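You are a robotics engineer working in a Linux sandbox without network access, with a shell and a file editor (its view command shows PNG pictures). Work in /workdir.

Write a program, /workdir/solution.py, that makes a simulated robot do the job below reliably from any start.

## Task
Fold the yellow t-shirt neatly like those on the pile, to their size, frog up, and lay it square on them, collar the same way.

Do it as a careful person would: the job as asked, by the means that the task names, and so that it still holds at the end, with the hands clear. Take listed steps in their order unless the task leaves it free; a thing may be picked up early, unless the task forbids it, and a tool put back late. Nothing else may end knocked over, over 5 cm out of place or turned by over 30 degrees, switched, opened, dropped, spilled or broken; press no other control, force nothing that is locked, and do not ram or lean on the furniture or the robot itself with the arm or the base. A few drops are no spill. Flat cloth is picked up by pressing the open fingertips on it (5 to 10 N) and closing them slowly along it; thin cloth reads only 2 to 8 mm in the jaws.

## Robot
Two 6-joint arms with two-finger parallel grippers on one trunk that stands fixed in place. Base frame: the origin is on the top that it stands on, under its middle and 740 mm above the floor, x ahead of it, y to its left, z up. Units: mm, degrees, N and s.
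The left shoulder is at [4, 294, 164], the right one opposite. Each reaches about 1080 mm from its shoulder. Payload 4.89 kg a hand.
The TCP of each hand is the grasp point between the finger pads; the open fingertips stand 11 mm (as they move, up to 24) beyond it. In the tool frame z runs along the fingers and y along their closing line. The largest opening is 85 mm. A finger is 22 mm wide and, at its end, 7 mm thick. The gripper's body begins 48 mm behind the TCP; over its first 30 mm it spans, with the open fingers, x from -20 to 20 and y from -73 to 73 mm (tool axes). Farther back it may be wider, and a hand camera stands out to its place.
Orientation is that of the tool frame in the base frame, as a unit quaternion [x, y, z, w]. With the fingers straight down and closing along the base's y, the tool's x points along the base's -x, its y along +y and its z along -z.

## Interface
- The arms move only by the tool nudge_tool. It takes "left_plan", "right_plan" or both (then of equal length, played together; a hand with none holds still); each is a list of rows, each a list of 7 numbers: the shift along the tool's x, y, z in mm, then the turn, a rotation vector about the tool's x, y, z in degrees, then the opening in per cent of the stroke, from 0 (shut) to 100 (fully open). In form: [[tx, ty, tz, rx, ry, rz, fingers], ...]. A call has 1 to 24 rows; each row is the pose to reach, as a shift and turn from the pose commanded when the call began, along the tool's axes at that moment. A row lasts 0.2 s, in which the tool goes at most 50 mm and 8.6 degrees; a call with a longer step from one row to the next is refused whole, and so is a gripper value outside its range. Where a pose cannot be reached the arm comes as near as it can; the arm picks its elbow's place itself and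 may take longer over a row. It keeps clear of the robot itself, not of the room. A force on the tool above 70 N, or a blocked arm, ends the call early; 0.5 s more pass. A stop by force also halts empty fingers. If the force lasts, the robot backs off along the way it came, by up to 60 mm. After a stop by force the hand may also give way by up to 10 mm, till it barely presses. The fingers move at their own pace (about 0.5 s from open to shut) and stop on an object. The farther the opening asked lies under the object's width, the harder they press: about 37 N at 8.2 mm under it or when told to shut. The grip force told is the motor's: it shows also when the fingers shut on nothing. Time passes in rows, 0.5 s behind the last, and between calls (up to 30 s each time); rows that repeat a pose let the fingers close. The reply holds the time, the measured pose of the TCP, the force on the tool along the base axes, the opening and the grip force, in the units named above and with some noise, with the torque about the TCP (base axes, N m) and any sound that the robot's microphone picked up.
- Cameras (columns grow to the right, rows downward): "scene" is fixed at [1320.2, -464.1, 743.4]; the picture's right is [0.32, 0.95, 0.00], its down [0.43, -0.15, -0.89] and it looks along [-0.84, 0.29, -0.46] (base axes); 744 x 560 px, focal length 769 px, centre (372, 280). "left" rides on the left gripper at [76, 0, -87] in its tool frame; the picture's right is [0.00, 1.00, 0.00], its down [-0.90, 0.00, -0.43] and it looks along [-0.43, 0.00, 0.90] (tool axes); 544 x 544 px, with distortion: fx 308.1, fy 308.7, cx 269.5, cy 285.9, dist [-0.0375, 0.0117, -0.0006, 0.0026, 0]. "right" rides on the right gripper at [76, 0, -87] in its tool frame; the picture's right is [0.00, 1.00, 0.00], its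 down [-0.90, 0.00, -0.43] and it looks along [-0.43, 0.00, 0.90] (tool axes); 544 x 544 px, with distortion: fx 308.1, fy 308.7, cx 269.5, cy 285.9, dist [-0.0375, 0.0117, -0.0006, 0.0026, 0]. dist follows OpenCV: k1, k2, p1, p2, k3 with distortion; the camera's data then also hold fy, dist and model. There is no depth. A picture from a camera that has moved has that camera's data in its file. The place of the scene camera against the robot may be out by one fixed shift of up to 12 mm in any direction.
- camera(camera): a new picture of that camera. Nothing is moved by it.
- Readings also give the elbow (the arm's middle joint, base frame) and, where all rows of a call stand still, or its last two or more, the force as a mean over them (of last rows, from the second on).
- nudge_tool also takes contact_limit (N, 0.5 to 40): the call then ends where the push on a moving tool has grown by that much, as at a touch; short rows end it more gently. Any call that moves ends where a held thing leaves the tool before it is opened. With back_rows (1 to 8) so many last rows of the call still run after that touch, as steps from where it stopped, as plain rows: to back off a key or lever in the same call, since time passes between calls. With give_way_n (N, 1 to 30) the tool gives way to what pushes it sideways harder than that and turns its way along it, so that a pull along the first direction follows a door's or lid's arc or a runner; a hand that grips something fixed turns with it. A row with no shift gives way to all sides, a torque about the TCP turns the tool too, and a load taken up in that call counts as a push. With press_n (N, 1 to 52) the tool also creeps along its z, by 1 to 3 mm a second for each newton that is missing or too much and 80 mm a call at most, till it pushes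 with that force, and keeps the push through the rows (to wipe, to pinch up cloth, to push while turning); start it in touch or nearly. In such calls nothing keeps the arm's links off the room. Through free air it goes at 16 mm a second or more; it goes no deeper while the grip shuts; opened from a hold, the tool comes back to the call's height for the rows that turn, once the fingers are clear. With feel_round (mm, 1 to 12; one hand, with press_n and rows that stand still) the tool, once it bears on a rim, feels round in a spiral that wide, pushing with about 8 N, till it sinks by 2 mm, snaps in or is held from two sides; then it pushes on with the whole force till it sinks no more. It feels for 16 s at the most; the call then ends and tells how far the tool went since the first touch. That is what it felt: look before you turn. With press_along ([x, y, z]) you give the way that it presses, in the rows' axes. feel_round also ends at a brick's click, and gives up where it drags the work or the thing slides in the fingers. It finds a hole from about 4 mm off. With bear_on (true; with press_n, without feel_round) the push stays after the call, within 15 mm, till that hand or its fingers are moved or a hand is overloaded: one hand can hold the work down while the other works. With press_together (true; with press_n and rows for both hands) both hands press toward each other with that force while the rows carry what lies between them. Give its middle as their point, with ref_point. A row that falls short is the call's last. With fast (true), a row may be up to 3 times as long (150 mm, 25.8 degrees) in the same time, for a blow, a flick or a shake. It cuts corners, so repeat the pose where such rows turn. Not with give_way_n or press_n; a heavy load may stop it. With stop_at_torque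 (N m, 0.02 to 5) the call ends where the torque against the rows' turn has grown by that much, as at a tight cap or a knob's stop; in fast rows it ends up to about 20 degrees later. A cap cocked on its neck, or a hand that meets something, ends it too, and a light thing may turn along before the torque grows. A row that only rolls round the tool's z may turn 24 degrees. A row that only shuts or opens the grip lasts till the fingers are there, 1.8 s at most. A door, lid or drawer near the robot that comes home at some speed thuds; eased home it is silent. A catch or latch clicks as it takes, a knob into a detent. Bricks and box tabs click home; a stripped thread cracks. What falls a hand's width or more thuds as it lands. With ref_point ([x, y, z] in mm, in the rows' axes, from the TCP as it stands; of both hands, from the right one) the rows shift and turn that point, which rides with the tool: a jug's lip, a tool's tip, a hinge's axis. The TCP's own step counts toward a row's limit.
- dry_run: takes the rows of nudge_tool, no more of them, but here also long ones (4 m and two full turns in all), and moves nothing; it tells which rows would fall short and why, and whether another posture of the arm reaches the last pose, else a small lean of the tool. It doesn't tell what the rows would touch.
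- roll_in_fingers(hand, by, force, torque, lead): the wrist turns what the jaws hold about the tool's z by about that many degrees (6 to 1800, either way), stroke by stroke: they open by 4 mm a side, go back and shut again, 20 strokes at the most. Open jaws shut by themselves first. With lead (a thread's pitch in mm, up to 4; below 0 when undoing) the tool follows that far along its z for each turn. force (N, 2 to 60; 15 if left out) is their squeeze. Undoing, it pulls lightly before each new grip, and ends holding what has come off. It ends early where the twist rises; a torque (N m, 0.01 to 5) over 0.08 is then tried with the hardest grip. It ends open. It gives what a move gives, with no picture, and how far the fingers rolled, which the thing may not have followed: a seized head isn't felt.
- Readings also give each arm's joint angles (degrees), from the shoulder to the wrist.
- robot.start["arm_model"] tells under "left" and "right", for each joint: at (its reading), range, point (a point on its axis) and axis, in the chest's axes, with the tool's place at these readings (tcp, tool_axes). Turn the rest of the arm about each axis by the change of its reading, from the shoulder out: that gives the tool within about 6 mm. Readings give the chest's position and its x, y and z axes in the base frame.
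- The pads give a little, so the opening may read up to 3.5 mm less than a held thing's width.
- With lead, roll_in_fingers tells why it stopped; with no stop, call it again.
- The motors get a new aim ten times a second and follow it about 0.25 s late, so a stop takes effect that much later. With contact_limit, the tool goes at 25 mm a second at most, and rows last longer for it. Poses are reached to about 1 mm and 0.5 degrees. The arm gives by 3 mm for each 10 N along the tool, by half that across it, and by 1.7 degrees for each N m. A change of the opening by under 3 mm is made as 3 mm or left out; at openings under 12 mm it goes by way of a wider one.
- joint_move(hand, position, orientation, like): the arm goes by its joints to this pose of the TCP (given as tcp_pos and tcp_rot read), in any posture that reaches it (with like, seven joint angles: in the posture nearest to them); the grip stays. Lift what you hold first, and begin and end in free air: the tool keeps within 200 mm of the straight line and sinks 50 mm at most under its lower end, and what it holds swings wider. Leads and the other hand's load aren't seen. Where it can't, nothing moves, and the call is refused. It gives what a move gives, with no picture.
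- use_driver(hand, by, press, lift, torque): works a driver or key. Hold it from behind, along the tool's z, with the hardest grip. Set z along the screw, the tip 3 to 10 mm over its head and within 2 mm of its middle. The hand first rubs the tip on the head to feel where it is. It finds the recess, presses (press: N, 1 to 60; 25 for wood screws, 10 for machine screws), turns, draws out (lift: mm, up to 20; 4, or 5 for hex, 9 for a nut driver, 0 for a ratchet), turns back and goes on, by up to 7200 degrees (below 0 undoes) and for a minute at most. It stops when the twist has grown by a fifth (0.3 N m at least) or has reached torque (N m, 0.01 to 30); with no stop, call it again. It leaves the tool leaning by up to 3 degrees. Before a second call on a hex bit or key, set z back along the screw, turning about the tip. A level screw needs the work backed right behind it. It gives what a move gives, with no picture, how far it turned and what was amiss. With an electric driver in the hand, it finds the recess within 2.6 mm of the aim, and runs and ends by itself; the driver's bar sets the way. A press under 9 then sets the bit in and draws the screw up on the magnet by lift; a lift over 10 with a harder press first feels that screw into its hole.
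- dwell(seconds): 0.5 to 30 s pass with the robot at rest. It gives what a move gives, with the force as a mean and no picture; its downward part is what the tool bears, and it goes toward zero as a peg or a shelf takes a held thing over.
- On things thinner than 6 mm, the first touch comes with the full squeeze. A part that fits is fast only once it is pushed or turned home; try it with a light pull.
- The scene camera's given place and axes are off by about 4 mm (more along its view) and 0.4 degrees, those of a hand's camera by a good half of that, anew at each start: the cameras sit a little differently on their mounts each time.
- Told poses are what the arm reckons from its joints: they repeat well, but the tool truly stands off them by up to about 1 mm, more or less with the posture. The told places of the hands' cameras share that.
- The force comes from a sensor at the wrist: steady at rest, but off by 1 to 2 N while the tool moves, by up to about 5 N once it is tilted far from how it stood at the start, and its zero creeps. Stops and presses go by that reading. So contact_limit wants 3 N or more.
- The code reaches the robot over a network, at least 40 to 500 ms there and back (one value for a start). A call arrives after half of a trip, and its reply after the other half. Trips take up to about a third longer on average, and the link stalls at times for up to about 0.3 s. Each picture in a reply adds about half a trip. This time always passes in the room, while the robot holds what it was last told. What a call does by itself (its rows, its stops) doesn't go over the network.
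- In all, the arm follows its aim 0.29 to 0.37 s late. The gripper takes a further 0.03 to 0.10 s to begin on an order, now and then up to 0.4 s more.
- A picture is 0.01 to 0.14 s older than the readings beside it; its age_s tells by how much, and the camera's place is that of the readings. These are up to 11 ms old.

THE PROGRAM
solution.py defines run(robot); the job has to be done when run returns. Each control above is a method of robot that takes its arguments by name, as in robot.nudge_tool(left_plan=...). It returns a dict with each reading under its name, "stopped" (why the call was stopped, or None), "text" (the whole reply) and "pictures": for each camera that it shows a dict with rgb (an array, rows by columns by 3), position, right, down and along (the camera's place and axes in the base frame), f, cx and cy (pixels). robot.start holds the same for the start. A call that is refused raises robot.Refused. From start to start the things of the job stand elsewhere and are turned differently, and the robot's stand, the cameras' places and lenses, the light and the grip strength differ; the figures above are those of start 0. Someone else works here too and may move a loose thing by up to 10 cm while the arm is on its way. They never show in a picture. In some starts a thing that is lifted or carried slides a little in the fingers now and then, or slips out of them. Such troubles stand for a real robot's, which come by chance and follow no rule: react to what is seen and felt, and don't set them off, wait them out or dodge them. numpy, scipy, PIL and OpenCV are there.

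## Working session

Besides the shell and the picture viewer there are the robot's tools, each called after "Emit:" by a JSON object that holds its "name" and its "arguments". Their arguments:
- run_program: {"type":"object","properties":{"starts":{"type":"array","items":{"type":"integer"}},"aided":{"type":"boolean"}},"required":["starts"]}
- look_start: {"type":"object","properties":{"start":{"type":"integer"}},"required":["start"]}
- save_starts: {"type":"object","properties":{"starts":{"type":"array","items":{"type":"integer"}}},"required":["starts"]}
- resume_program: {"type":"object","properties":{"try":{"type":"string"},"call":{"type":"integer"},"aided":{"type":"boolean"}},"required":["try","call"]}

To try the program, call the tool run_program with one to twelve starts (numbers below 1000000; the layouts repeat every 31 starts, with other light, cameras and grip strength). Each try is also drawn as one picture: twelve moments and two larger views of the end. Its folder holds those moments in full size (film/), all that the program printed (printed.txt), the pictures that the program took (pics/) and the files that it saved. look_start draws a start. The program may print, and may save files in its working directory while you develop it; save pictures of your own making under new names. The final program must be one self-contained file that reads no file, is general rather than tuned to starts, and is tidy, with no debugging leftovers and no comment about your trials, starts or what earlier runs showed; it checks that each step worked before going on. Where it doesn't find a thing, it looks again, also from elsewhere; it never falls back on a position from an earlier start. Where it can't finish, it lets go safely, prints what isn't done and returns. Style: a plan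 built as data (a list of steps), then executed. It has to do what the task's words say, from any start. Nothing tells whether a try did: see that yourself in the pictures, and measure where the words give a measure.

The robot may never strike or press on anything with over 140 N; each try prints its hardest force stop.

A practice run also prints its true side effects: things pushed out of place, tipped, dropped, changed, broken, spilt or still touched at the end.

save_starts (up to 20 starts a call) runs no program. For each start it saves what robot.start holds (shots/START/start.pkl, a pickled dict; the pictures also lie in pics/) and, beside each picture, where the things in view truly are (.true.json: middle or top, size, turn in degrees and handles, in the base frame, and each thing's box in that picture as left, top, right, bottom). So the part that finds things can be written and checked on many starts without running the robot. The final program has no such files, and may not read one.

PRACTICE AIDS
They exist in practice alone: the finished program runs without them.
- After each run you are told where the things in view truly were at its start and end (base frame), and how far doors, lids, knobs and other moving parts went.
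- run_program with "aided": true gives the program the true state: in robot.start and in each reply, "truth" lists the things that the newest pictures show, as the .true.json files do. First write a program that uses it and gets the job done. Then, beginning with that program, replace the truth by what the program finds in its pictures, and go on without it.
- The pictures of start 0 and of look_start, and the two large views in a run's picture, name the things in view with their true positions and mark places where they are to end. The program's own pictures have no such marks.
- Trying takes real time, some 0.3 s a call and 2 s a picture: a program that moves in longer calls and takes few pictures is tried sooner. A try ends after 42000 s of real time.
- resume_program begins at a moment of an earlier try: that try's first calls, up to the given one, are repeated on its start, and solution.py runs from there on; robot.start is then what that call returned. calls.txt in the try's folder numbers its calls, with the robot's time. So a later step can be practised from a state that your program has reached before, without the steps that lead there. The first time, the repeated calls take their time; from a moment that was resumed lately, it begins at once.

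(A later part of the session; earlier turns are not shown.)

View /workdir/view/b.png

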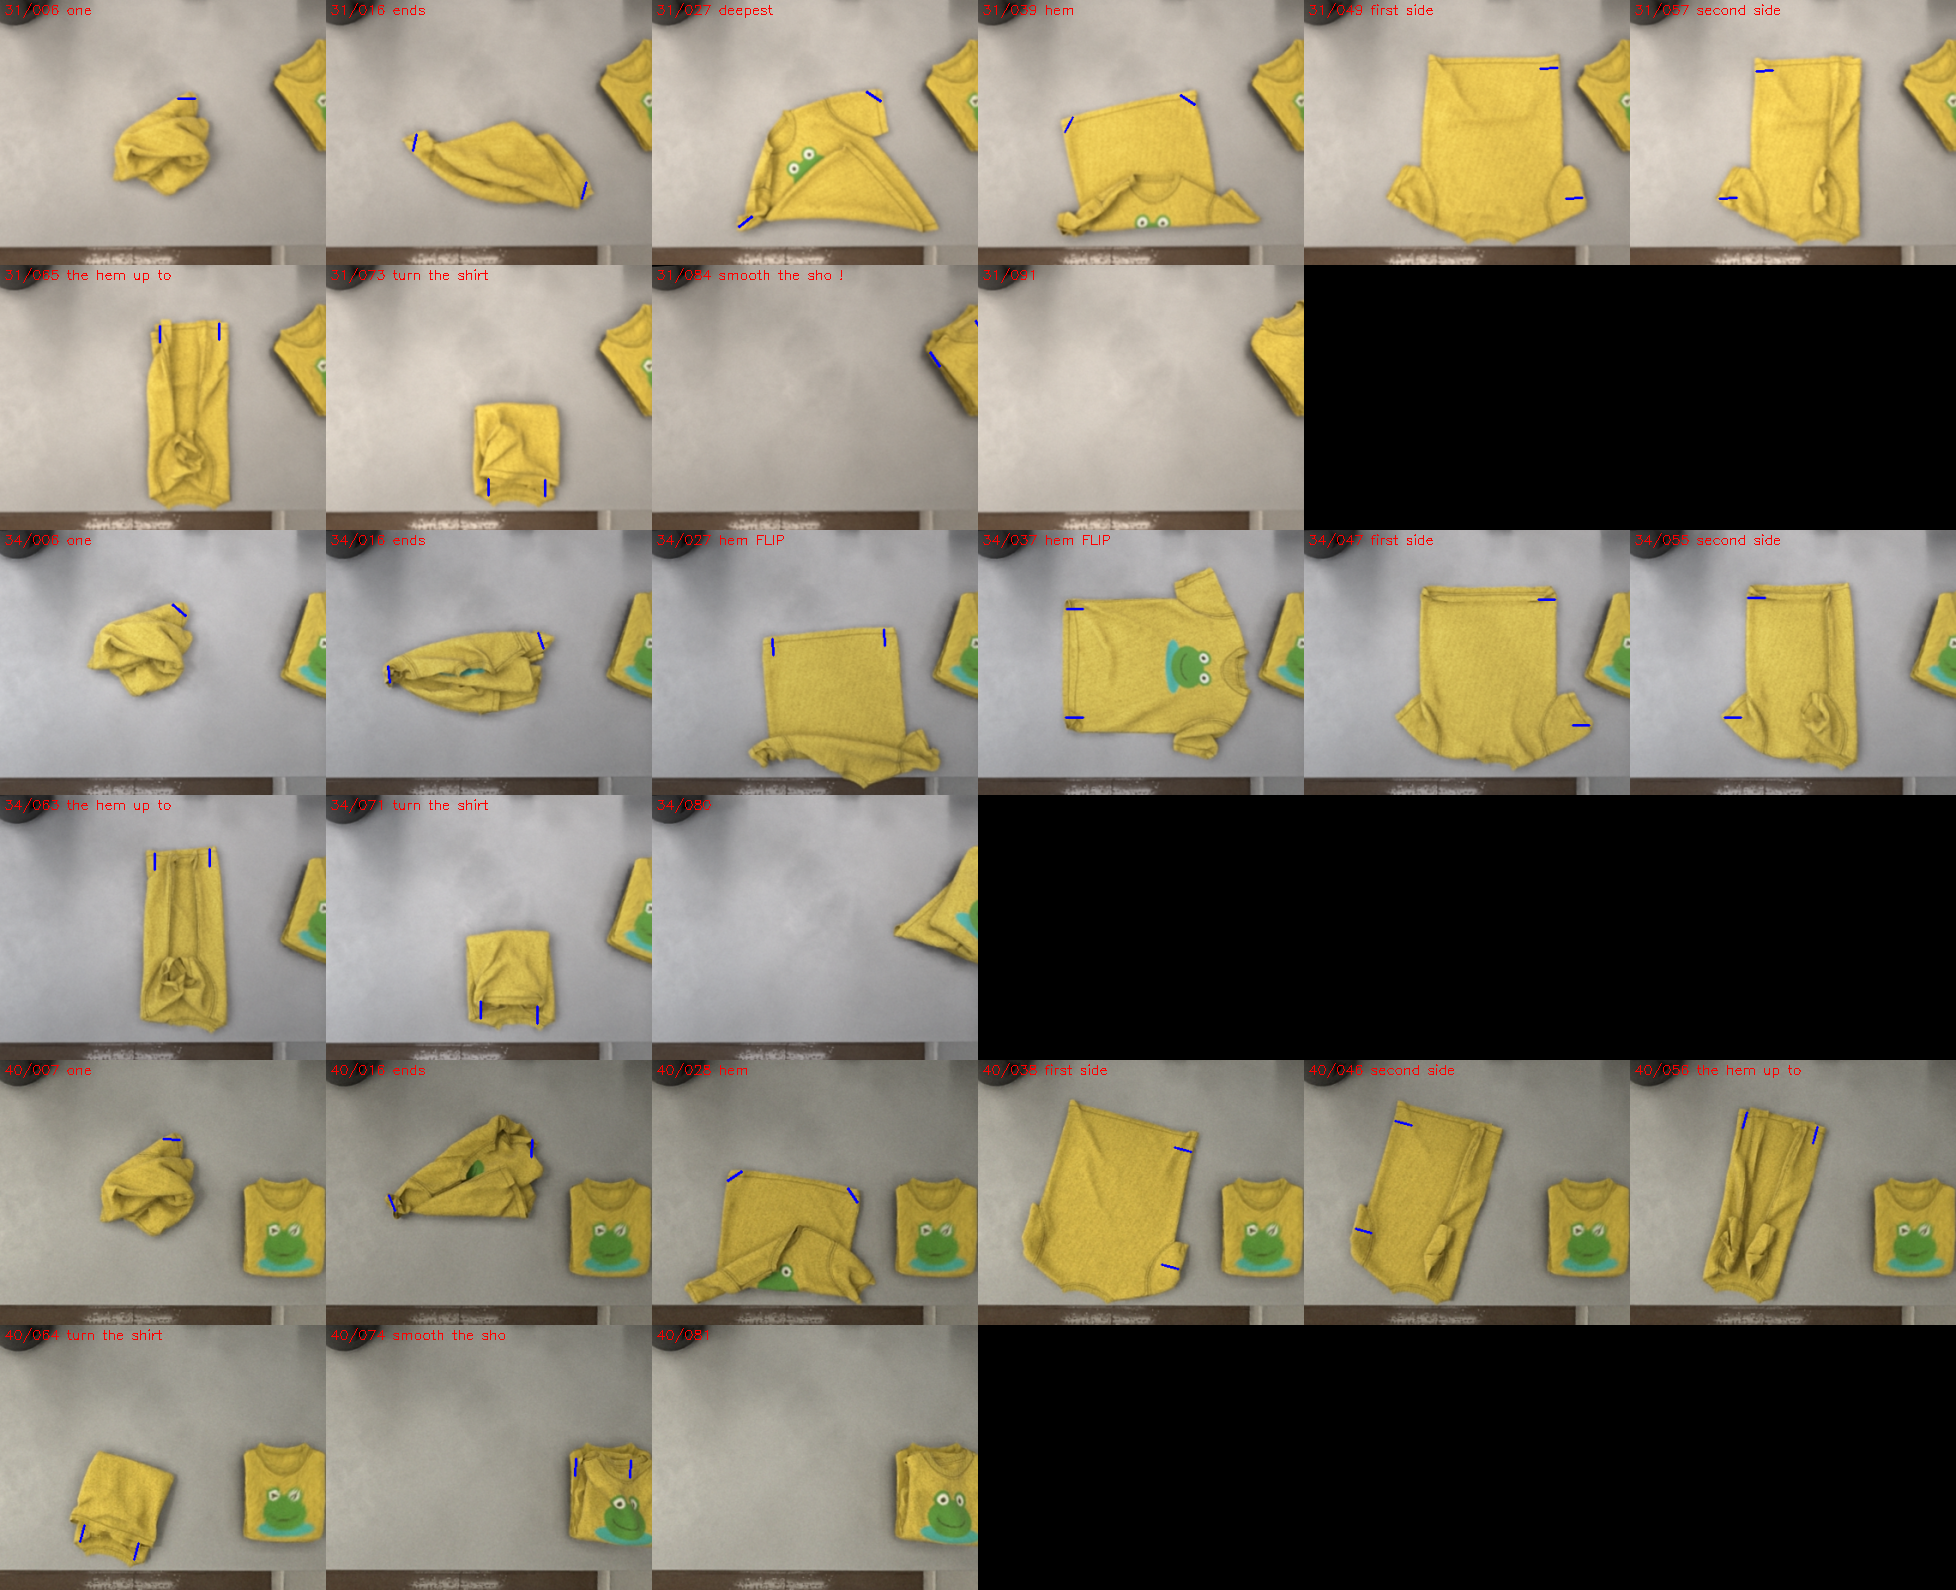

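View /workdir/view/a.png

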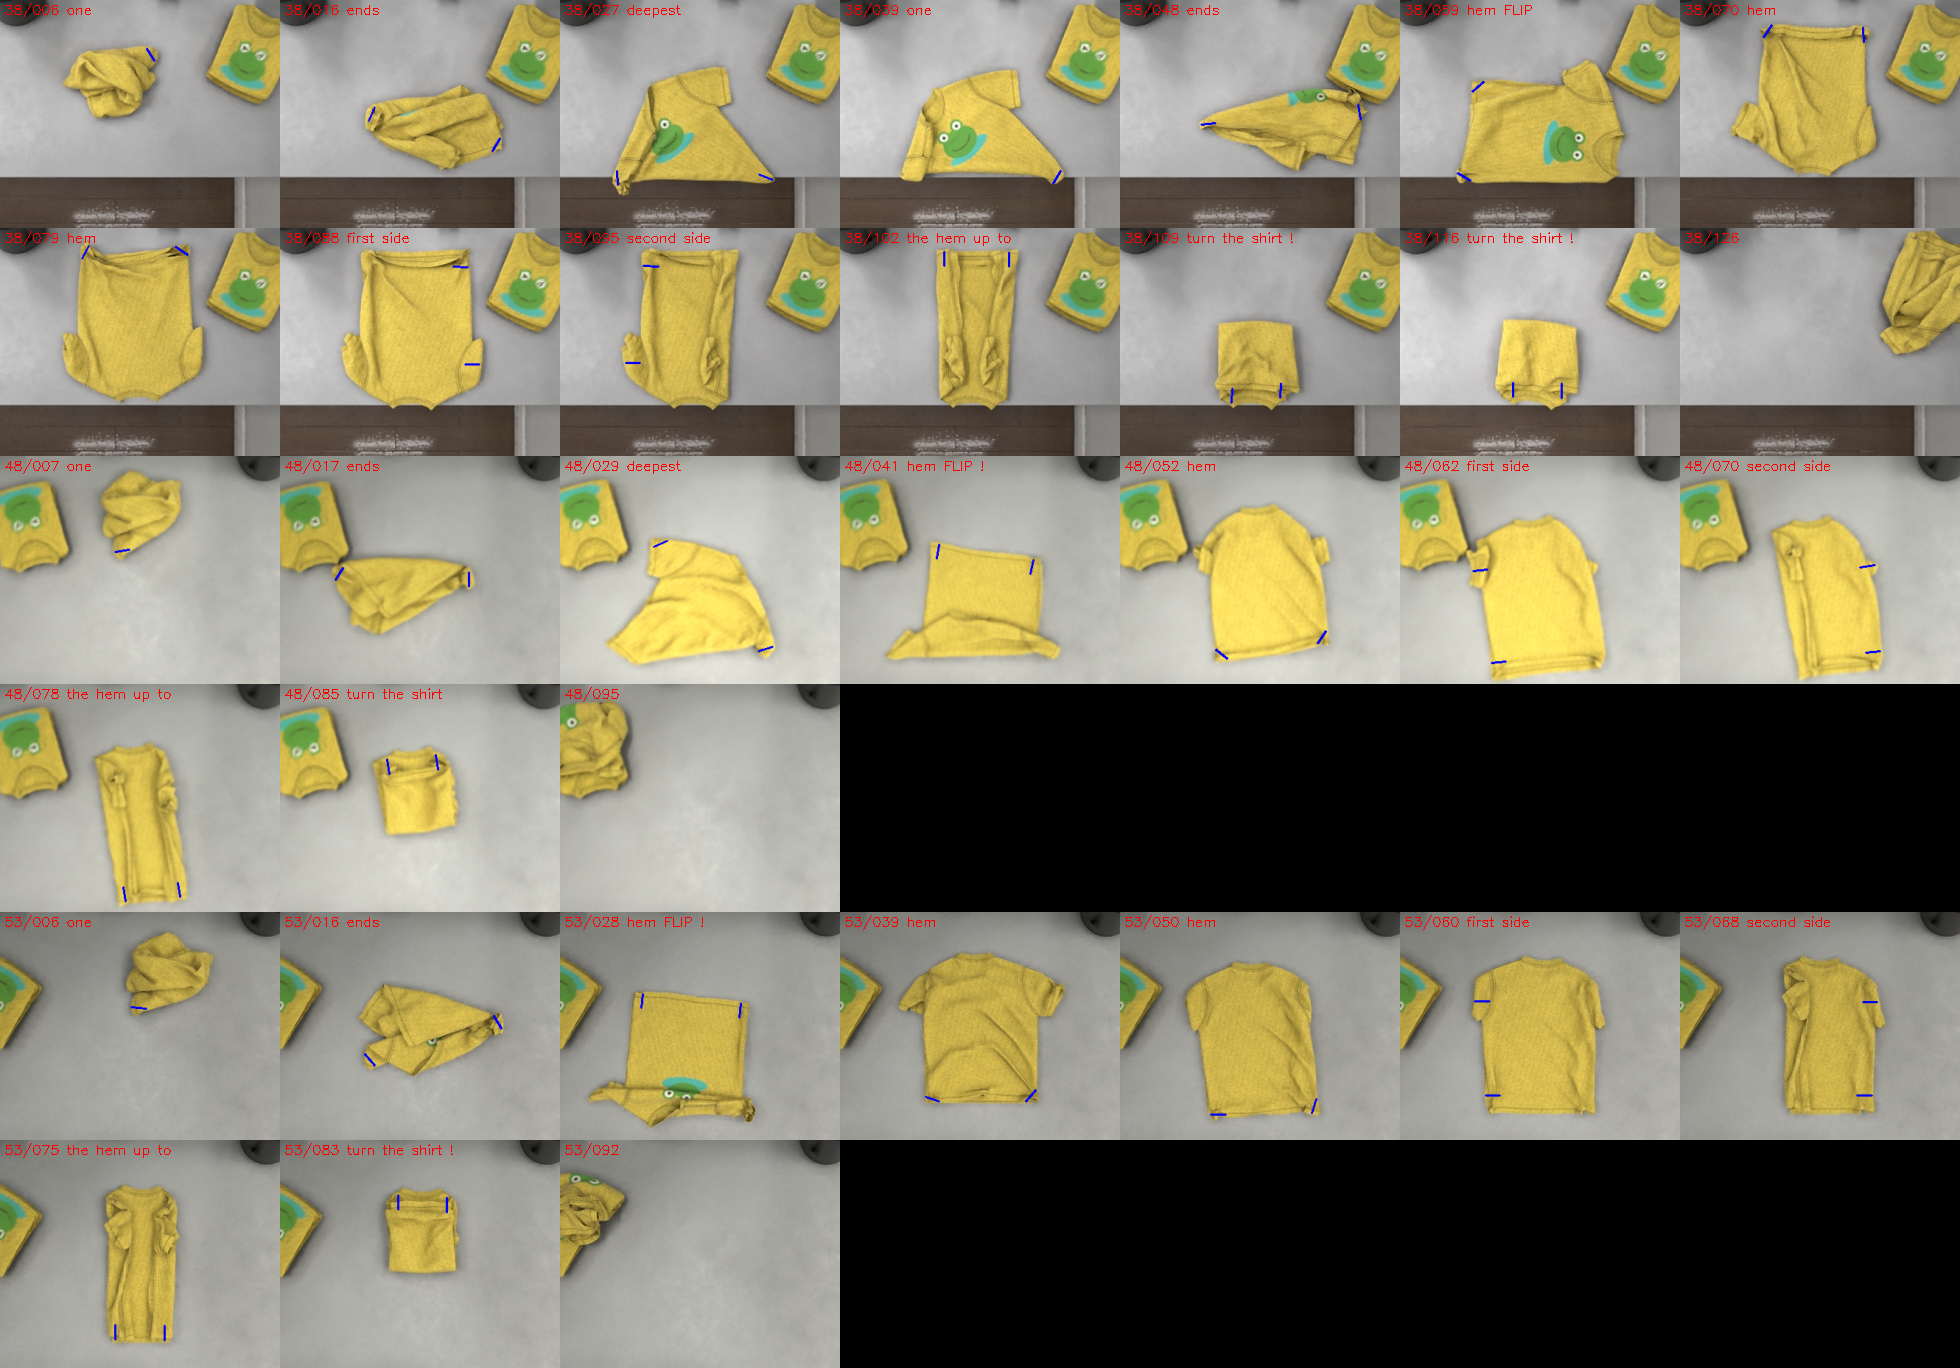

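```bash
cd /workdir && for n in 31 34 38 40 48 53; do echo "== $n $(grep variant runs/013_start$n/log.txt)"; grep -E "^(flat|profile|halved|hem sides)" runs/013_start$n/log.txt | sed 's/np.float64//g; s/\(\.[0-9]\)[0-9]*/\1/g' | cut -c1-170; sed -n '/STEP turn/,$p' runs/013_start$n/log.txt | grep -v " pic " | sed 's/np.float64//g; s/\(\.[0-9]\)[0-9]*/\1/g'| cut -c1-150 | head -42; done
```

```text
== 31 variant 1
flat? Box(middle=array([422.4, -18.7]), angle=(0.5), length=(436.0), width=(319.2)) off 3.6 sleeves -248.3 213.6
profile 1 [ 8.  7.  5.  3.  3.  5.  2.  0.  0. -2. -2. -2. -1. -1. -1.  1.  1.  0. -2.  0.]
profile -1 [-5. -3. -5. -7. -3.  3.  6.  8.  8.  6.  4.  5.  3.  3.  5.  5.  7.  8.  8.  6.]
hem sides ((90.3), (-85.7))
halved -26.0 212.1 [ 8. 10. 11. 11.  9.  9.  9.  9.  8.  6.  2.  5.  5.  5.  5.  7.  7.  8.  8.  6.]
STEP turn the shirt over onto the pile
packet -26.0 212.1 1.5 168.6 46.0
take 1 room 7 {'left': (array([592.4,  50.4]), -89), 'right': (array([590.5, -81.6]), 91)}
#55 t=146.2 (+6.3) real=80 rows=15  
      left tip [592.3  50.8  11.2] yaw -89 lean [10.1  0.1] F [0.4, -0.4, 0.4] w 45.5 gf 0.1
      right tip [591.3 -82.3  15.2] yaw 90 lean [ 10.  -19.8] F [-1.8, -0.2, 0.6] w 45.9 gf 0.1
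#56 t=148.6 (+2.4) real=171 rows=4 {'press_n': 7.0} 
      left tip [591.2  49.2   5. ] yaw -89 lean [10.3  0.1] F [-1.5, -0.6, 17.9] w 8.2 gf 43.6
      right tip [590.7 -78.9   6.6] yaw 91 lean [  9.9 -20.2] F [-1.6, 0.1, 9.0] w 7.3 gf 19.5
#57 t=153.9 (+5.3) real=387 rows=19  
      left tip [400.3 247.6 251.8] yaw -71 lean [-0.1  0.1] F [0.1, -1.4, -0.5] w 7.6 gf 41.6
      right tip [439.5 121.2 256.6] yaw 109 lean [  0.  -17.8] F [-1.4, 0.6, -0.8] w 6.9 gf 18.1
#58 t=158.2 (+4.3) real=261 rows=18  
      left tip [280.4 350.  161.5] yaw -56 lean [ -3.6 -28.1] F [1.7, -0.5, 0.7] w 7.3 gf 40.5
      right tip [352.6 239.3 161.3] yaw 124 lean [ 14.1 -28. ] F [-3.2, 1.4, -1.3] w 6.9 gf 16.4
#59 t=162.6 (+4.4) real=280 rows=18  
      left tip [189.9 287.5 140.4] yaw -56 lean [ -8.8 -53.8] F [1.7, -0.1, -0.3] w 30.0 gf 0.1
      right tip [261.9 177.8 133.2] yaw 124 lean [ 17.9 -45. ] F [-2.5, -0.7, -0.6] w 30.0 gf 0.1
#60 t=167.3 (+4.7) real=18 rows=19  
      left tip [373.5 285.8 405.1] yaw -0 lean [12.1 -9. ] F [0.5, -0.1, -0.1] w 85.1 gf 0.0
      right tip [ 490.4 -149.8  550.2] yaw 0 lean [11.8 -9.1] F [-1.7, 0.3, -0.5] w 85.1 gf 0.0
on pile [-1.5 -0.6] 4.3 10.8
STEP smooth the shoulders
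take 1 room 15 {'right': (array([290.3, 199.7]), 124), 'left': (array([218.1, 305.3]), -56)}
#63 t=173.0 (+5.7) real=39 rows=20  
      left tip [216.9 305.5  56.4] yaw -55 lean [ 9.1 -0.1] F [0.6, -0.4, 1.0] w 0.0 gf 35.3
      right tip [290.3 200.   60.2] yaw 124 lean [ 18.2 -18.1] F [-1.9, -0.1, 0.7] w 0.0 gf 35.7
#64 t=174.8 (+1.8) real=94 rows=7  
      left tip [185.5 282.4  61.5] yaw -55 lean [ 9.1 -0.2] F [-0.1, 0.3, -0.6] w 0.0 gf 35.9
      right tip [257.8 176.9  81.4] yaw 124 lean [ 18.1 -18. ] F [-1.7, 0.3, 0.4] w 0.0 gf 35.2
setback the left hand fell short
#65 t=176.2 (+1.4) real=64 rows=5  
      left tip [185.6 282.4  61.6] yaw -55 lean [ 9.1 -0.2] F [-0.1, 0.0, -0.6] w 50.2 gf 0.0
      right tip [257.3 176.8  84. ] yaw 124 lean [ 18.1 -18. ] F [-1.6, 0.2, -0.1] w 49.5 gf 0.1
#66 t=180.5 (+4.3) real=58 rows=17  
      left tip [373.8 285.4 397. ] yaw -0 lean [12.2 -0. ] F [-0.3, -0.1, -0.1] w 84.8 gf 0.0
      right tip [ 491.  -149.9  543.2] yaw -0 lean [11.8 -0. ] F [-1.6, 0.6, 0.3] w 82.8 gf 0.0
on pile [14.1 -0.7] 1.9 20.2
wall 1798456903.1
== 34 variant 1
flat? Box(middle=array([417.5, -31.7]), angle=(-0.0), length=(429.3), width=(317.8)) off 8.9 sleeves -214.2 243.7
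profile 1 [-7. -3. -1. -1.  1.  1.  3.  3.  3.  5.  5.  5.  7.  7.  7.  9.  9.  9.  9.]
profile -1 [-2. -5. -5. -5. -5. -3. -1.  1.  1.  3.  3.  3.  3.  3.  5.  7.  9.  9.  9.]
hem sides ((79.5), (-86.4))
halved -29.4 198.5 [-1.  1.  5.  5.  7.  9. 11. 13. 13.  9.  9.  9.  9.  7.  7.  7.  7.  5.]
STEP turn the shirt over onto the pile
packet -29.4 198.5 -0.2 164.0 46.0
take 1 room 8 {'left': (array([584.6,  33.9]), -90), 'right': (array([572.5, -98.1]), 90)}
#54 t=142.9 (+5.5) real=39 rows=15  
      left tip [583.5  31.9  12.1] yaw -90 lean [10.1  5. ] F [0.6, 0.8, 0.2] w 46.2 gf 0.1
      right tip [573.  -99.   13.4] yaw 90 lean [ 10.2 -15.1] F [-0.9, 0.4, 0.6] w 45.9 gf 0.2
#55 t=145.2 (+2.3) real=166 rows=4 {'press_n': 7.0} 
      left tip [583.4  30.8   3.9] yaw -90 lean [9.7 5.3] F [0.7, 0.6, 13.0] w 2.4 gf 35.0
      right tip [572.2 -96.7   7.3] yaw 90 lean [ 10.  -14.9] F [-1.3, 0.8, 14.7] w 6.5 gf 21.8
#56 t=150.9 (+5.7) real=356 rows=24  
      left tip [479.1 321.8 239.4] yaw -109 lean [0.2 0.1] F [0.3, 0.3, -0.4] w 2.0 gf 32.2
      right tip [426.3 201.6 242.6] yaw 71 lean [ -8.9 -18.1] F [-0.2, 0.1, 0.0] w 5.1 gf 42.0
#57 t=156.8 (+5.9) real=359 rows=24  
      left tip [285.9 386.7 125.4] yaw -109 lean [9.1 0.1] F [0.5, 0.9, -0.8] w 29.9 gf 0.1
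      right tip [232.3 268.  136.9] yaw 71 lean [ 26.9 -26.9] F [-1.2, 0.9, 0.3] w 29.9 gf 0.1
#58 t=160.6 (+3.8) real=14 rows=15  
      left tip [419.4 297.4 398.2] yaw -0 lean [12. -0.] F [0.7, 0.4, -0.5] w 84.7 gf 0.2
      right tip [ 490.2 -150.8  544. ] yaw -0 lean [11.8 -0. ] F [-0.1, 0.2, -0.9] w 85.3 gf 0.1
wall 1798455946.0
== 38 variant 2
flat? Box(middle=array([340. , -97.7]), angle=(-0.4), length=(394.2), width=(280.4)) off 3.5 sleeves -223.6 170.5
flat? Box(middle=array([335.7, -93.7]), angle=(1.8), length=(404.7), width=(303.5)) off 2.5 sleeves -196.8 183.4
flat? Box(middle=array([346.8, -94. ]), angle=(-0.7), length=(428.0), width=(298.5)) off 3.2 sleeves -197.3 184.7
profile 1 [23. 21. 17. 15. 14. 14. 12. 12.  9.  9.  7.  5.  4.  4.  4.  2.  3.  3.  1.  1.]
profile -1 [16. 15. 15. 15. 15. 14. 12. 10. 10.  7.  7.  7.  5.  4.  4.  4.  4.  3.  3.]
hem sides ((109.7), (-104.3))
halved -20.1 216.6 [ 9. 13. 16. 18. 20. 24. 27. 29. 31. 25.  9.  9.  9.  8.  8.  6.  8. 13. 13.  5.]
halved -24.8 216.6 [19. 21. 24. 24. 26. 26. 29. 29. 27. 25. -3. -3.  1.  4.  6.  8.  9. 13. 13.  9.]
STEP turn the shirt over onto the pile
packet -20.1 216.6 6.1 164.2 48.5
take 1 room 4 {'left': (array([511.6, -23.9]), -91), 'right': (array([ 525.9, -156. ]), 89)}
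#85 t=247.5 (+5.5) real=22 rows=15  
      left tip [512.1 -23.9  12.5] yaw -91 lean [10.2  4.9] F [0.5, 0.3, 0.4] w 49.3 gf 0.1
      right tip [ 526.  -155.8   14.2] yaw 89 lean [  9.8 -15. ] F [-0.2, -0.6, 1.3] w 48.8 gf 0.0
#86 t=249.7 (+2.2) real=54 rows=4 {'press_n': 7.0} 
      left tip [511.2 -25.6   5.3] yaw -91 lean [10.2  5.2] F [-1.3, 0.3, 13.3] w 6.4 gf 17.2
      right tip [ 524.5 -155.3    7.7] yaw 89 lean [ 10. -15.] F [-0.4, -0.7, 3.6] w 0.0 gf 23.5
setback a pinch came up empty
#87 t=251.9 (+2.2) real=43 rows=7  
      left tip [510.1 -24.4 154.8] yaw -91 lean [10.1  4.8] F [0.2, 0.1, 0.0] w 49.9 gf 0.0
      right tip [ 524.9 -155.2  158.4] yaw 89 lean [  9.8 -14.9] F [-0.1, -0.7, 0.4] w 50.4 gf 0.1
#88 t=255.3 (+3.4) real=9 rows=13  
      left tip [341.2 269.1 397.3] yaw -0 lean [11.8  0.2] F [0.2, -0.4, 0.0] w 84.8 gf 0.1
      right tip [ 491.3 -150.1  543.7] yaw 0 lean [11.9  0. ] F [0.0, -1.1, 0.4] w 82.9 gf 0.0
halved -24.8 216.6 [19. 21. 24. 24. 26. 26. 29. 29. 27. 25. -3. -3.  1.  4.  6.  8.  9. 13. 13.  9.]
STEP turn the shirt over onto the pile
packet -24.8 216.6 9.6 157.0 57.9
take 1 room 5 {'left': (array([512.9, -20.5]), -91), 'right': (array([ 510.2, -152.4]), 89)}
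#91 t=260.8 (+5.5) real=20 rows=15  
      left tip [513.6 -20.4  13. ] yaw -91 lean [10.3  0. ] F [0.3, 0.1, 0.2] w 57.6 gf 0.0
      right tip [ 510.7 -152.1   15.4] yaw 89 lean [  9.9 -20.2] F [-0.5, -0.7, 0.8] w 57.9 gf 0.1
#92 t=263.3 (+2.5) real=66 rows=4 {'press_n': 7.0} 
      left tip [512.6 -21.4   4.6] yaw -91 lean [10.2  0.2] F [-2.6, -1.2, 16.6] w 7.2 gf 30.1
      right tip [ 509.9 -150.8   10.4] yaw 89 lean [  9.9 -19.9] F [-1.7, -0.7, 8.7] w 3.5 gf 32.7
#93 t=268.6 (+5.3) real=134 rows=22  
      left tip [353.2 203.3 233.1] yaw -114 lean [-0. -0.] F [0.0, -0.3, -0.2] w 6.7 gf 28.4
      right tip [299.4  81.8 238.4] yaw 66 lean [ -6.2 -18. ] F [-0.4, -0.5, 0.6] w 3.5 gf 33.1
#94 t=273.4 (+4.8) real=144 rows=22  
      left tip [179.8 301.4  55.6] yaw -116 lean [10.6 -6.2] F [1.2, -0.1, 1.8] w 30.1 gf 0.3
      right tip [113.3 186.3  58.7] yaw 64 lean [ -1.1 -22.6] F [-0.3, -0.7, 0.4] w 30.4 gf 0.1
setback the left hand fell short
#95 t=275.2 (+1.8) real=44 rows=5  
      left tip [179.  300.4 156.6] yaw -116 lean [10.5 -6.3] F [-0.1, 0.1, 0.0] w 49.9 gf 0.0
      right tip [112.9 185.8 168.7] yaw 64 lean [  7.9 -40.5] F [-0.5, -0.9, 0.4] w 50.4 gf 0.1
#96 t=279.2 (+4.0) real=11 rows=16  
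      left tip [342.4 269.7 397. ] yaw 0 lean [12.2 -0.3] F [0.2, 0.5, -0.1] w 84.8 gf 0.0
      right tip [ 490.6 -150.6  542.7] yaw 0 lean [11.9 -0.2] F [-0.6, -0.7, 0.3] w 85.1 gf 0.0
wall 1798458217.4
== 40 variant 2
flat? Box(middle=array([ 416.9, -152.7]), angle=(-15.2), length=(435.5), width=(311.4)) off 3.3 sleeves -180.6 198.9
profile 1 [11. 11. 10. 10. 11. 11. 11. 11. 10.  8.  6.  3.  2.  1.  1.  0.  0.  1. -0. -1.]
profile -1 [21. 20. 18. 15. 14. 12. 10.  9.  9.  6.  4.  2.  1. -0. -0.  1.  2.  3.  2.  1.]
hem sides ((93.5), (-110.2))
halved -28.8 211.5 [ 5.  5.  2. -1. -3. -4. -0.  3.  2. -4.  7. 12. 13. 15. 16. 16. 19. 21. 20.  0.]
STEP turn the shirt over onto the pile
packet -28.8 211.5 -7.4 170.6 48.2
take 1 room 11 {'left': (array([ 599.2, -141.6]), -105), 'right': (array([ 557.7, -267.1]), 75)}
#48 t=140.2 (+6.4) real=38 rows=17  
      left tip [ 599.1 -141.5   11.4] yaw -105 lean [ 9.7 -2.7] F [-0.1, -0.1, -0.8] w 47.1 gf 0.0
      right tip [ 556.2 -269.5   15.3] yaw 75 lean [  4.4 -21.6] F [-0.6, 0.1, 1.0] w 47.9 gf 0.0
#49 t=142.7 (+2.5) real=180 rows=4 {'press_n': 7.0} 
      left tip [ 597.4 -142.4    5.7] yaw -106 lean [ 9.5 -2.4] F [-2.5, 0.8, 18.4] w 4.9 gf 27.1
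      right tip [ 556.7 -266.9    7.2] yaw 75 lean [  4.4 -21.7] F [-1.5, -0.4, 5.8] w 3.4 gf 34.8
#50 t=148.1 (+5.4) real=366 rows=17  
      left tip [512.5  42.1 252.1] yaw -100 lean [-0.2 -0.1] F [-0.3, -0.9, -0.5] w 4.6 gf 34.9
      right tip [483.3 -87.2 258.1] yaw 80 lean [  0.2 -17.7] F [-0.7, -0.2, 0.1] w 3.4 gf 34.7
#51 t=153.2 (+5.1) real=303 rows=17  
      left tip [517.8 247.1 184.9] yaw -92 lean [-14.    0.5] F [-0.2, 0.0, -0.5] w 4.6 gf 35.0
      right tip [505.8 117.3 187.6] yaw 88 lean [-23.  -17.1] F [-1.6, -0.9, 0.2] w 3.0 gf 34.8
#52 t=157.2 (+4.0) real=250 rows=16  
      left tip [375.  253.  130.7] yaw -92 lean [-18.3  -8.7] F [-0.5, 0.6, -0.9] w 30.4 gf 0.0
      right tip [364.  120.6 137. ] yaw 88 lean [-27.1 -26.7] F [-2.1, -0.9, 0.0] w 30.4 gf 0.0
#53 t=160.9 (+3.7) real=17 rows=14  
      left tip [491.2 268.5 397. ] yaw -0 lean [11.9  0.1] F [0.0, -0.2, -0.9] w 84.7 gf 0.1
      right tip [ 491.5 -148.3  544.4] yaw -0 lean [11.8  0.1] F [0.6, 0.1, 0.4] w 85.1 gf 0.1
on pile [-18.6 -11.1] -4.6 8.6
STEP smooth the shoulders
take 1 room 12 {'right': (array([403.4, 121.4]), 88), 'left': (array([407.2, 249.4]), -92)}
#56 t=166.0 (+5.1) real=42 rows=15  
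      left tip [407.8 250.2  54.1] yaw -92 lean [-0.2  0. ] F [-0.1, -0.1, 0.1] w 0.0 gf 28.2
      right tip [402.5 120.1  56.5] yaw 88 lean [  0.4 -17.9] F [-0.6, -0.7, 2.4] w 0.0 gf 26.5
#57 t=168.2 (+2.2) real=96 rows=7  
      left tip [367.4 251.3 124.3] yaw -92 lean [-0.3  0. ] F [-0.4, -0.1, -0.5] w 0.0 gf 27.8
      right tip [364.1 122.3 127. ] yaw 88 lean [  0.2 -17.9] F [-0.9, 0.1, 0.4] w 0.0 gf 26.2
#58 t=171.7 (+3.5) real=11 rows=13  
      left tip [490.3 268.3 398. ] yaw -0 lean [11.9 -0.4] F [-0.1, -0.1, -1.1] w 85.1 gf 0.1
      right tip [ 492.1 -148.4  543.8] yaw 0 lean [11.9 -0.1] F [1.0, 0.3, 0.5] w 84.7 gf 0.1
on pile [-11.8  -7.1] -1.6 9.8
wall 1798456089.7
== 48 variant 2
flat? Box(middle=array([449.8,  78. ]), angle=(-172.1), length=(423.7), width=(307.9)) off 7.1 sleeves -165.9 183.4
profile 1 [-5. -6. -4. -2. -1. -0.  1.  3.  4.  5.  6.  6.  6.  7.  8.  9. 10. 10. 13.]
profile -1 [10. 13. 13. 13. 11. 12. 13. 12. 12. 10.  9. 14. 17. 18. 17. 16. 16. 12.  9.  5.]
hem sides ((84.3), (-101.4))
halved -18.5 206.9 [ 2.  3.  4.  5.  7.  8.  8.  9. 11.  9. 15. 18. 17. 14. 18. 17. 15. 12.]
STEP turn the shirt over onto the pile
packet -18.5 206.9 -4.0 153.5 46.0
take 1 room 10 {'right': (array([295.3,  -5.7]), 98), 'left': (array([283.3, 125.9]), -82)}
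#63 t=181.1 (+6.5) real=40 rows=17  
      left tip [284.5 127.   10.5] yaw -82 lean [-10.1  -1.5] F [0.0, -0.1, 1.1] w 46.7 gf 0.3
      right tip [296.1  -5.6  15.6] yaw 98 lean [ -7.4 -21.1] F [-0.4, 0.1, 0.7] w 45.9 gf 0.0
#64 t=183.6 (+2.5) real=125 rows=4 {'press_n': 7.0} 
      left tip [286.1 126.5   6.3] yaw -82 lean [-10.4  -1.1] F [-0.1, -0.1, 9.1] w 5.7 gf 22.0
      right tip [296.7  -3.8   6.8] yaw 98 lean [ -7.4 -21.1] F [0.3, 0.3, 3.3] w 3.2 gf 30.3
#65 t=188.0 (+4.4) real=200 rows=17  
      left tip [295.8   5.1 238.8] yaw -81 lean [-0.2  0.1] F [-0.3, -0.2, 0.2] w 5.1 gf 21.4
      right tip [ 313.3 -124.8  241.7] yaw 99 lean [ -0.3 -18. ] F [0.8, 0.8, -0.5] w 2.7 gf 30.2
#66 t=192.3 (+4.3) real=169 rows=17  
      left tip [ 190.9 -169.   179.9] yaw -78 lean [17.8  3.1] F [-0.1, -0.5, 0.7] w 5.1 gf 21.7
      right tip [ 211.8 -299.2  186.1] yaw 101 lean [ 33.2 -12. ] F [-0.5, 1.0, -1.8] w 2.7 gf 30.3
#67 t=196.4 (+4.1) real=161 rows=16  
      left tip [ 335.6 -139.4  133.8] yaw -78 lean [26.6  9.1] F [0.1, 0.3, 0.8] w 30.5 gf 0.2
      right tip [ 354.8 -269.2  133.5] yaw 102 lean [27.  -8.8] F [-0.5, 0.3, -2.0] w 30.0 gf 0.0
#68 t=200.3 (+3.9) real=12 rows=14  
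      left tip [490.  149.8 543.5] yaw 0 lean [11.8  0.1] F [0.2, 0.2, 0.0] w 85.3 gf 0.1
      right tip [ 342.  -270.1  398.1] yaw -0 lean [12.1  0.1] F [-0.2, 0.0, -1.0] w 85.3 gf 0.0
wall 1798457301.0
== 53 variant 2
flat? Box(middle=array([414.8,  69.7]), angle=(-175.2), length=(414.6), width=(301.4)) off 6.3 sleeves -156.4 184.7
flat? Box(middle=array([404.4,  77.9]), angle=(-180.0), length=(425.2), width=(301.1)) off 5.4 sleeves -176.0 183.9
profile 1 [ 1.  3.  3.  5.  3.  3.  3.  1.  1.  1.  1.  1. -1. -1.  5.  9.  3.  7.  7.]
profile -1 [-3. -3. -1. -1.  1.  3.  3.  5.  5.  5.  7.  7.  7. 15. 15.  9.  9. 11.  9.]
hem sides ((83.6), (-88.3))
halved -23.5 204.3 [-9. -7. -9. -9. -7. -3. -1.  1.  1.  9.  9.  7. 15. 15.  7.  9. 11. 11.]
STEP turn the shirt over onto the pile
packet -23.5 204.3 -8.0 158.3 46.0
take 1 room 6 {'right': (array([239.5,  20.1]), 90), 'left': (array([246.7, 152.1]), -90)}
#62 t=169.1 (+5.6) real=33 rows=16  
      left tip [249.5 152.2  10.3] yaw -90 lean [-10.3   0.1] F [0.1, 0.4, 0.6] w 46.1 gf 0.2
      right tip [239.3  19.8  15.4] yaw 90 lean [-10.1 -19.9] F [0.6, -0.9, 1.1] w 45.7 gf 0.2
#63 t=171.2 (+2.1) real=141 rows=4 {'press_n': 7.0} 
      left tip [253.6 151.4   6.7] yaw -90 lean [-11.4   0.4] F [1.8, 0.5, 19.3] w 6.8 gf 17.6
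      right tip [240.6  21.    9.1] yaw 90 lean [-10.4 -20.1] F [0.2, -0.9, 2.7] w 1.4 gf 30.3
#64 t=175.5 (+4.3) real=233 rows=17  
      left tip [327.4   3.8 243.5] yaw -104 lean [-0.2  9.2] F [-0.3, 0.6, -1.0] w 4.0 gf 34.9
      right tip [ 294.1 -121.3  247.1] yaw 76 lean [  8.9 -17.8] F [-0.5, 1.0, 0.6] w 1.4 gf 30.0
#65 t=178.6 (+3.1) real=159 rows=16  
      left tip [ 273.7 -199.6  215.2] yaw -122 lean [5.8 9.1] F [-0.5, 0.1, -0.5] w 4.0 gf 34.9
      right tip [ 196.9 -305.9  221.9] yaw 58 lean [ 18.1 -18. ] F [-0.5, 0.5, 2.6] w 1.4 gf 29.8
setback the left hand fell short
#66 t=179.6 (+1.0) real=50 rows=10  
      left tip [ 273.6 -199.3  200.9] yaw -122 lean [5.6 9.1] F [0.3, 0.6, 0.1] w 4.0 gf 34.7
      right tip [ 196.7 -305.8  219.4] yaw 58 lean [ 19.1 -18.1] F [0.0, 0.3, 1.9] w 1.4 gf 29.4
#67 t=184.0 (+4.4) real=102 rows=17  
      left tip [490.1 150.8 543.4] yaw 0 lean [12.1 -0.1] F [-0.4, -0.3, -0.6] w 85.3 gf 0.1
      right tip [ 394.9 -307.5  396.9] yaw 0 lean [12.1  0. ] F [-0.8, 0.0, 0.6] w 85.0 gf 0.0
wall 1798456645.8
```

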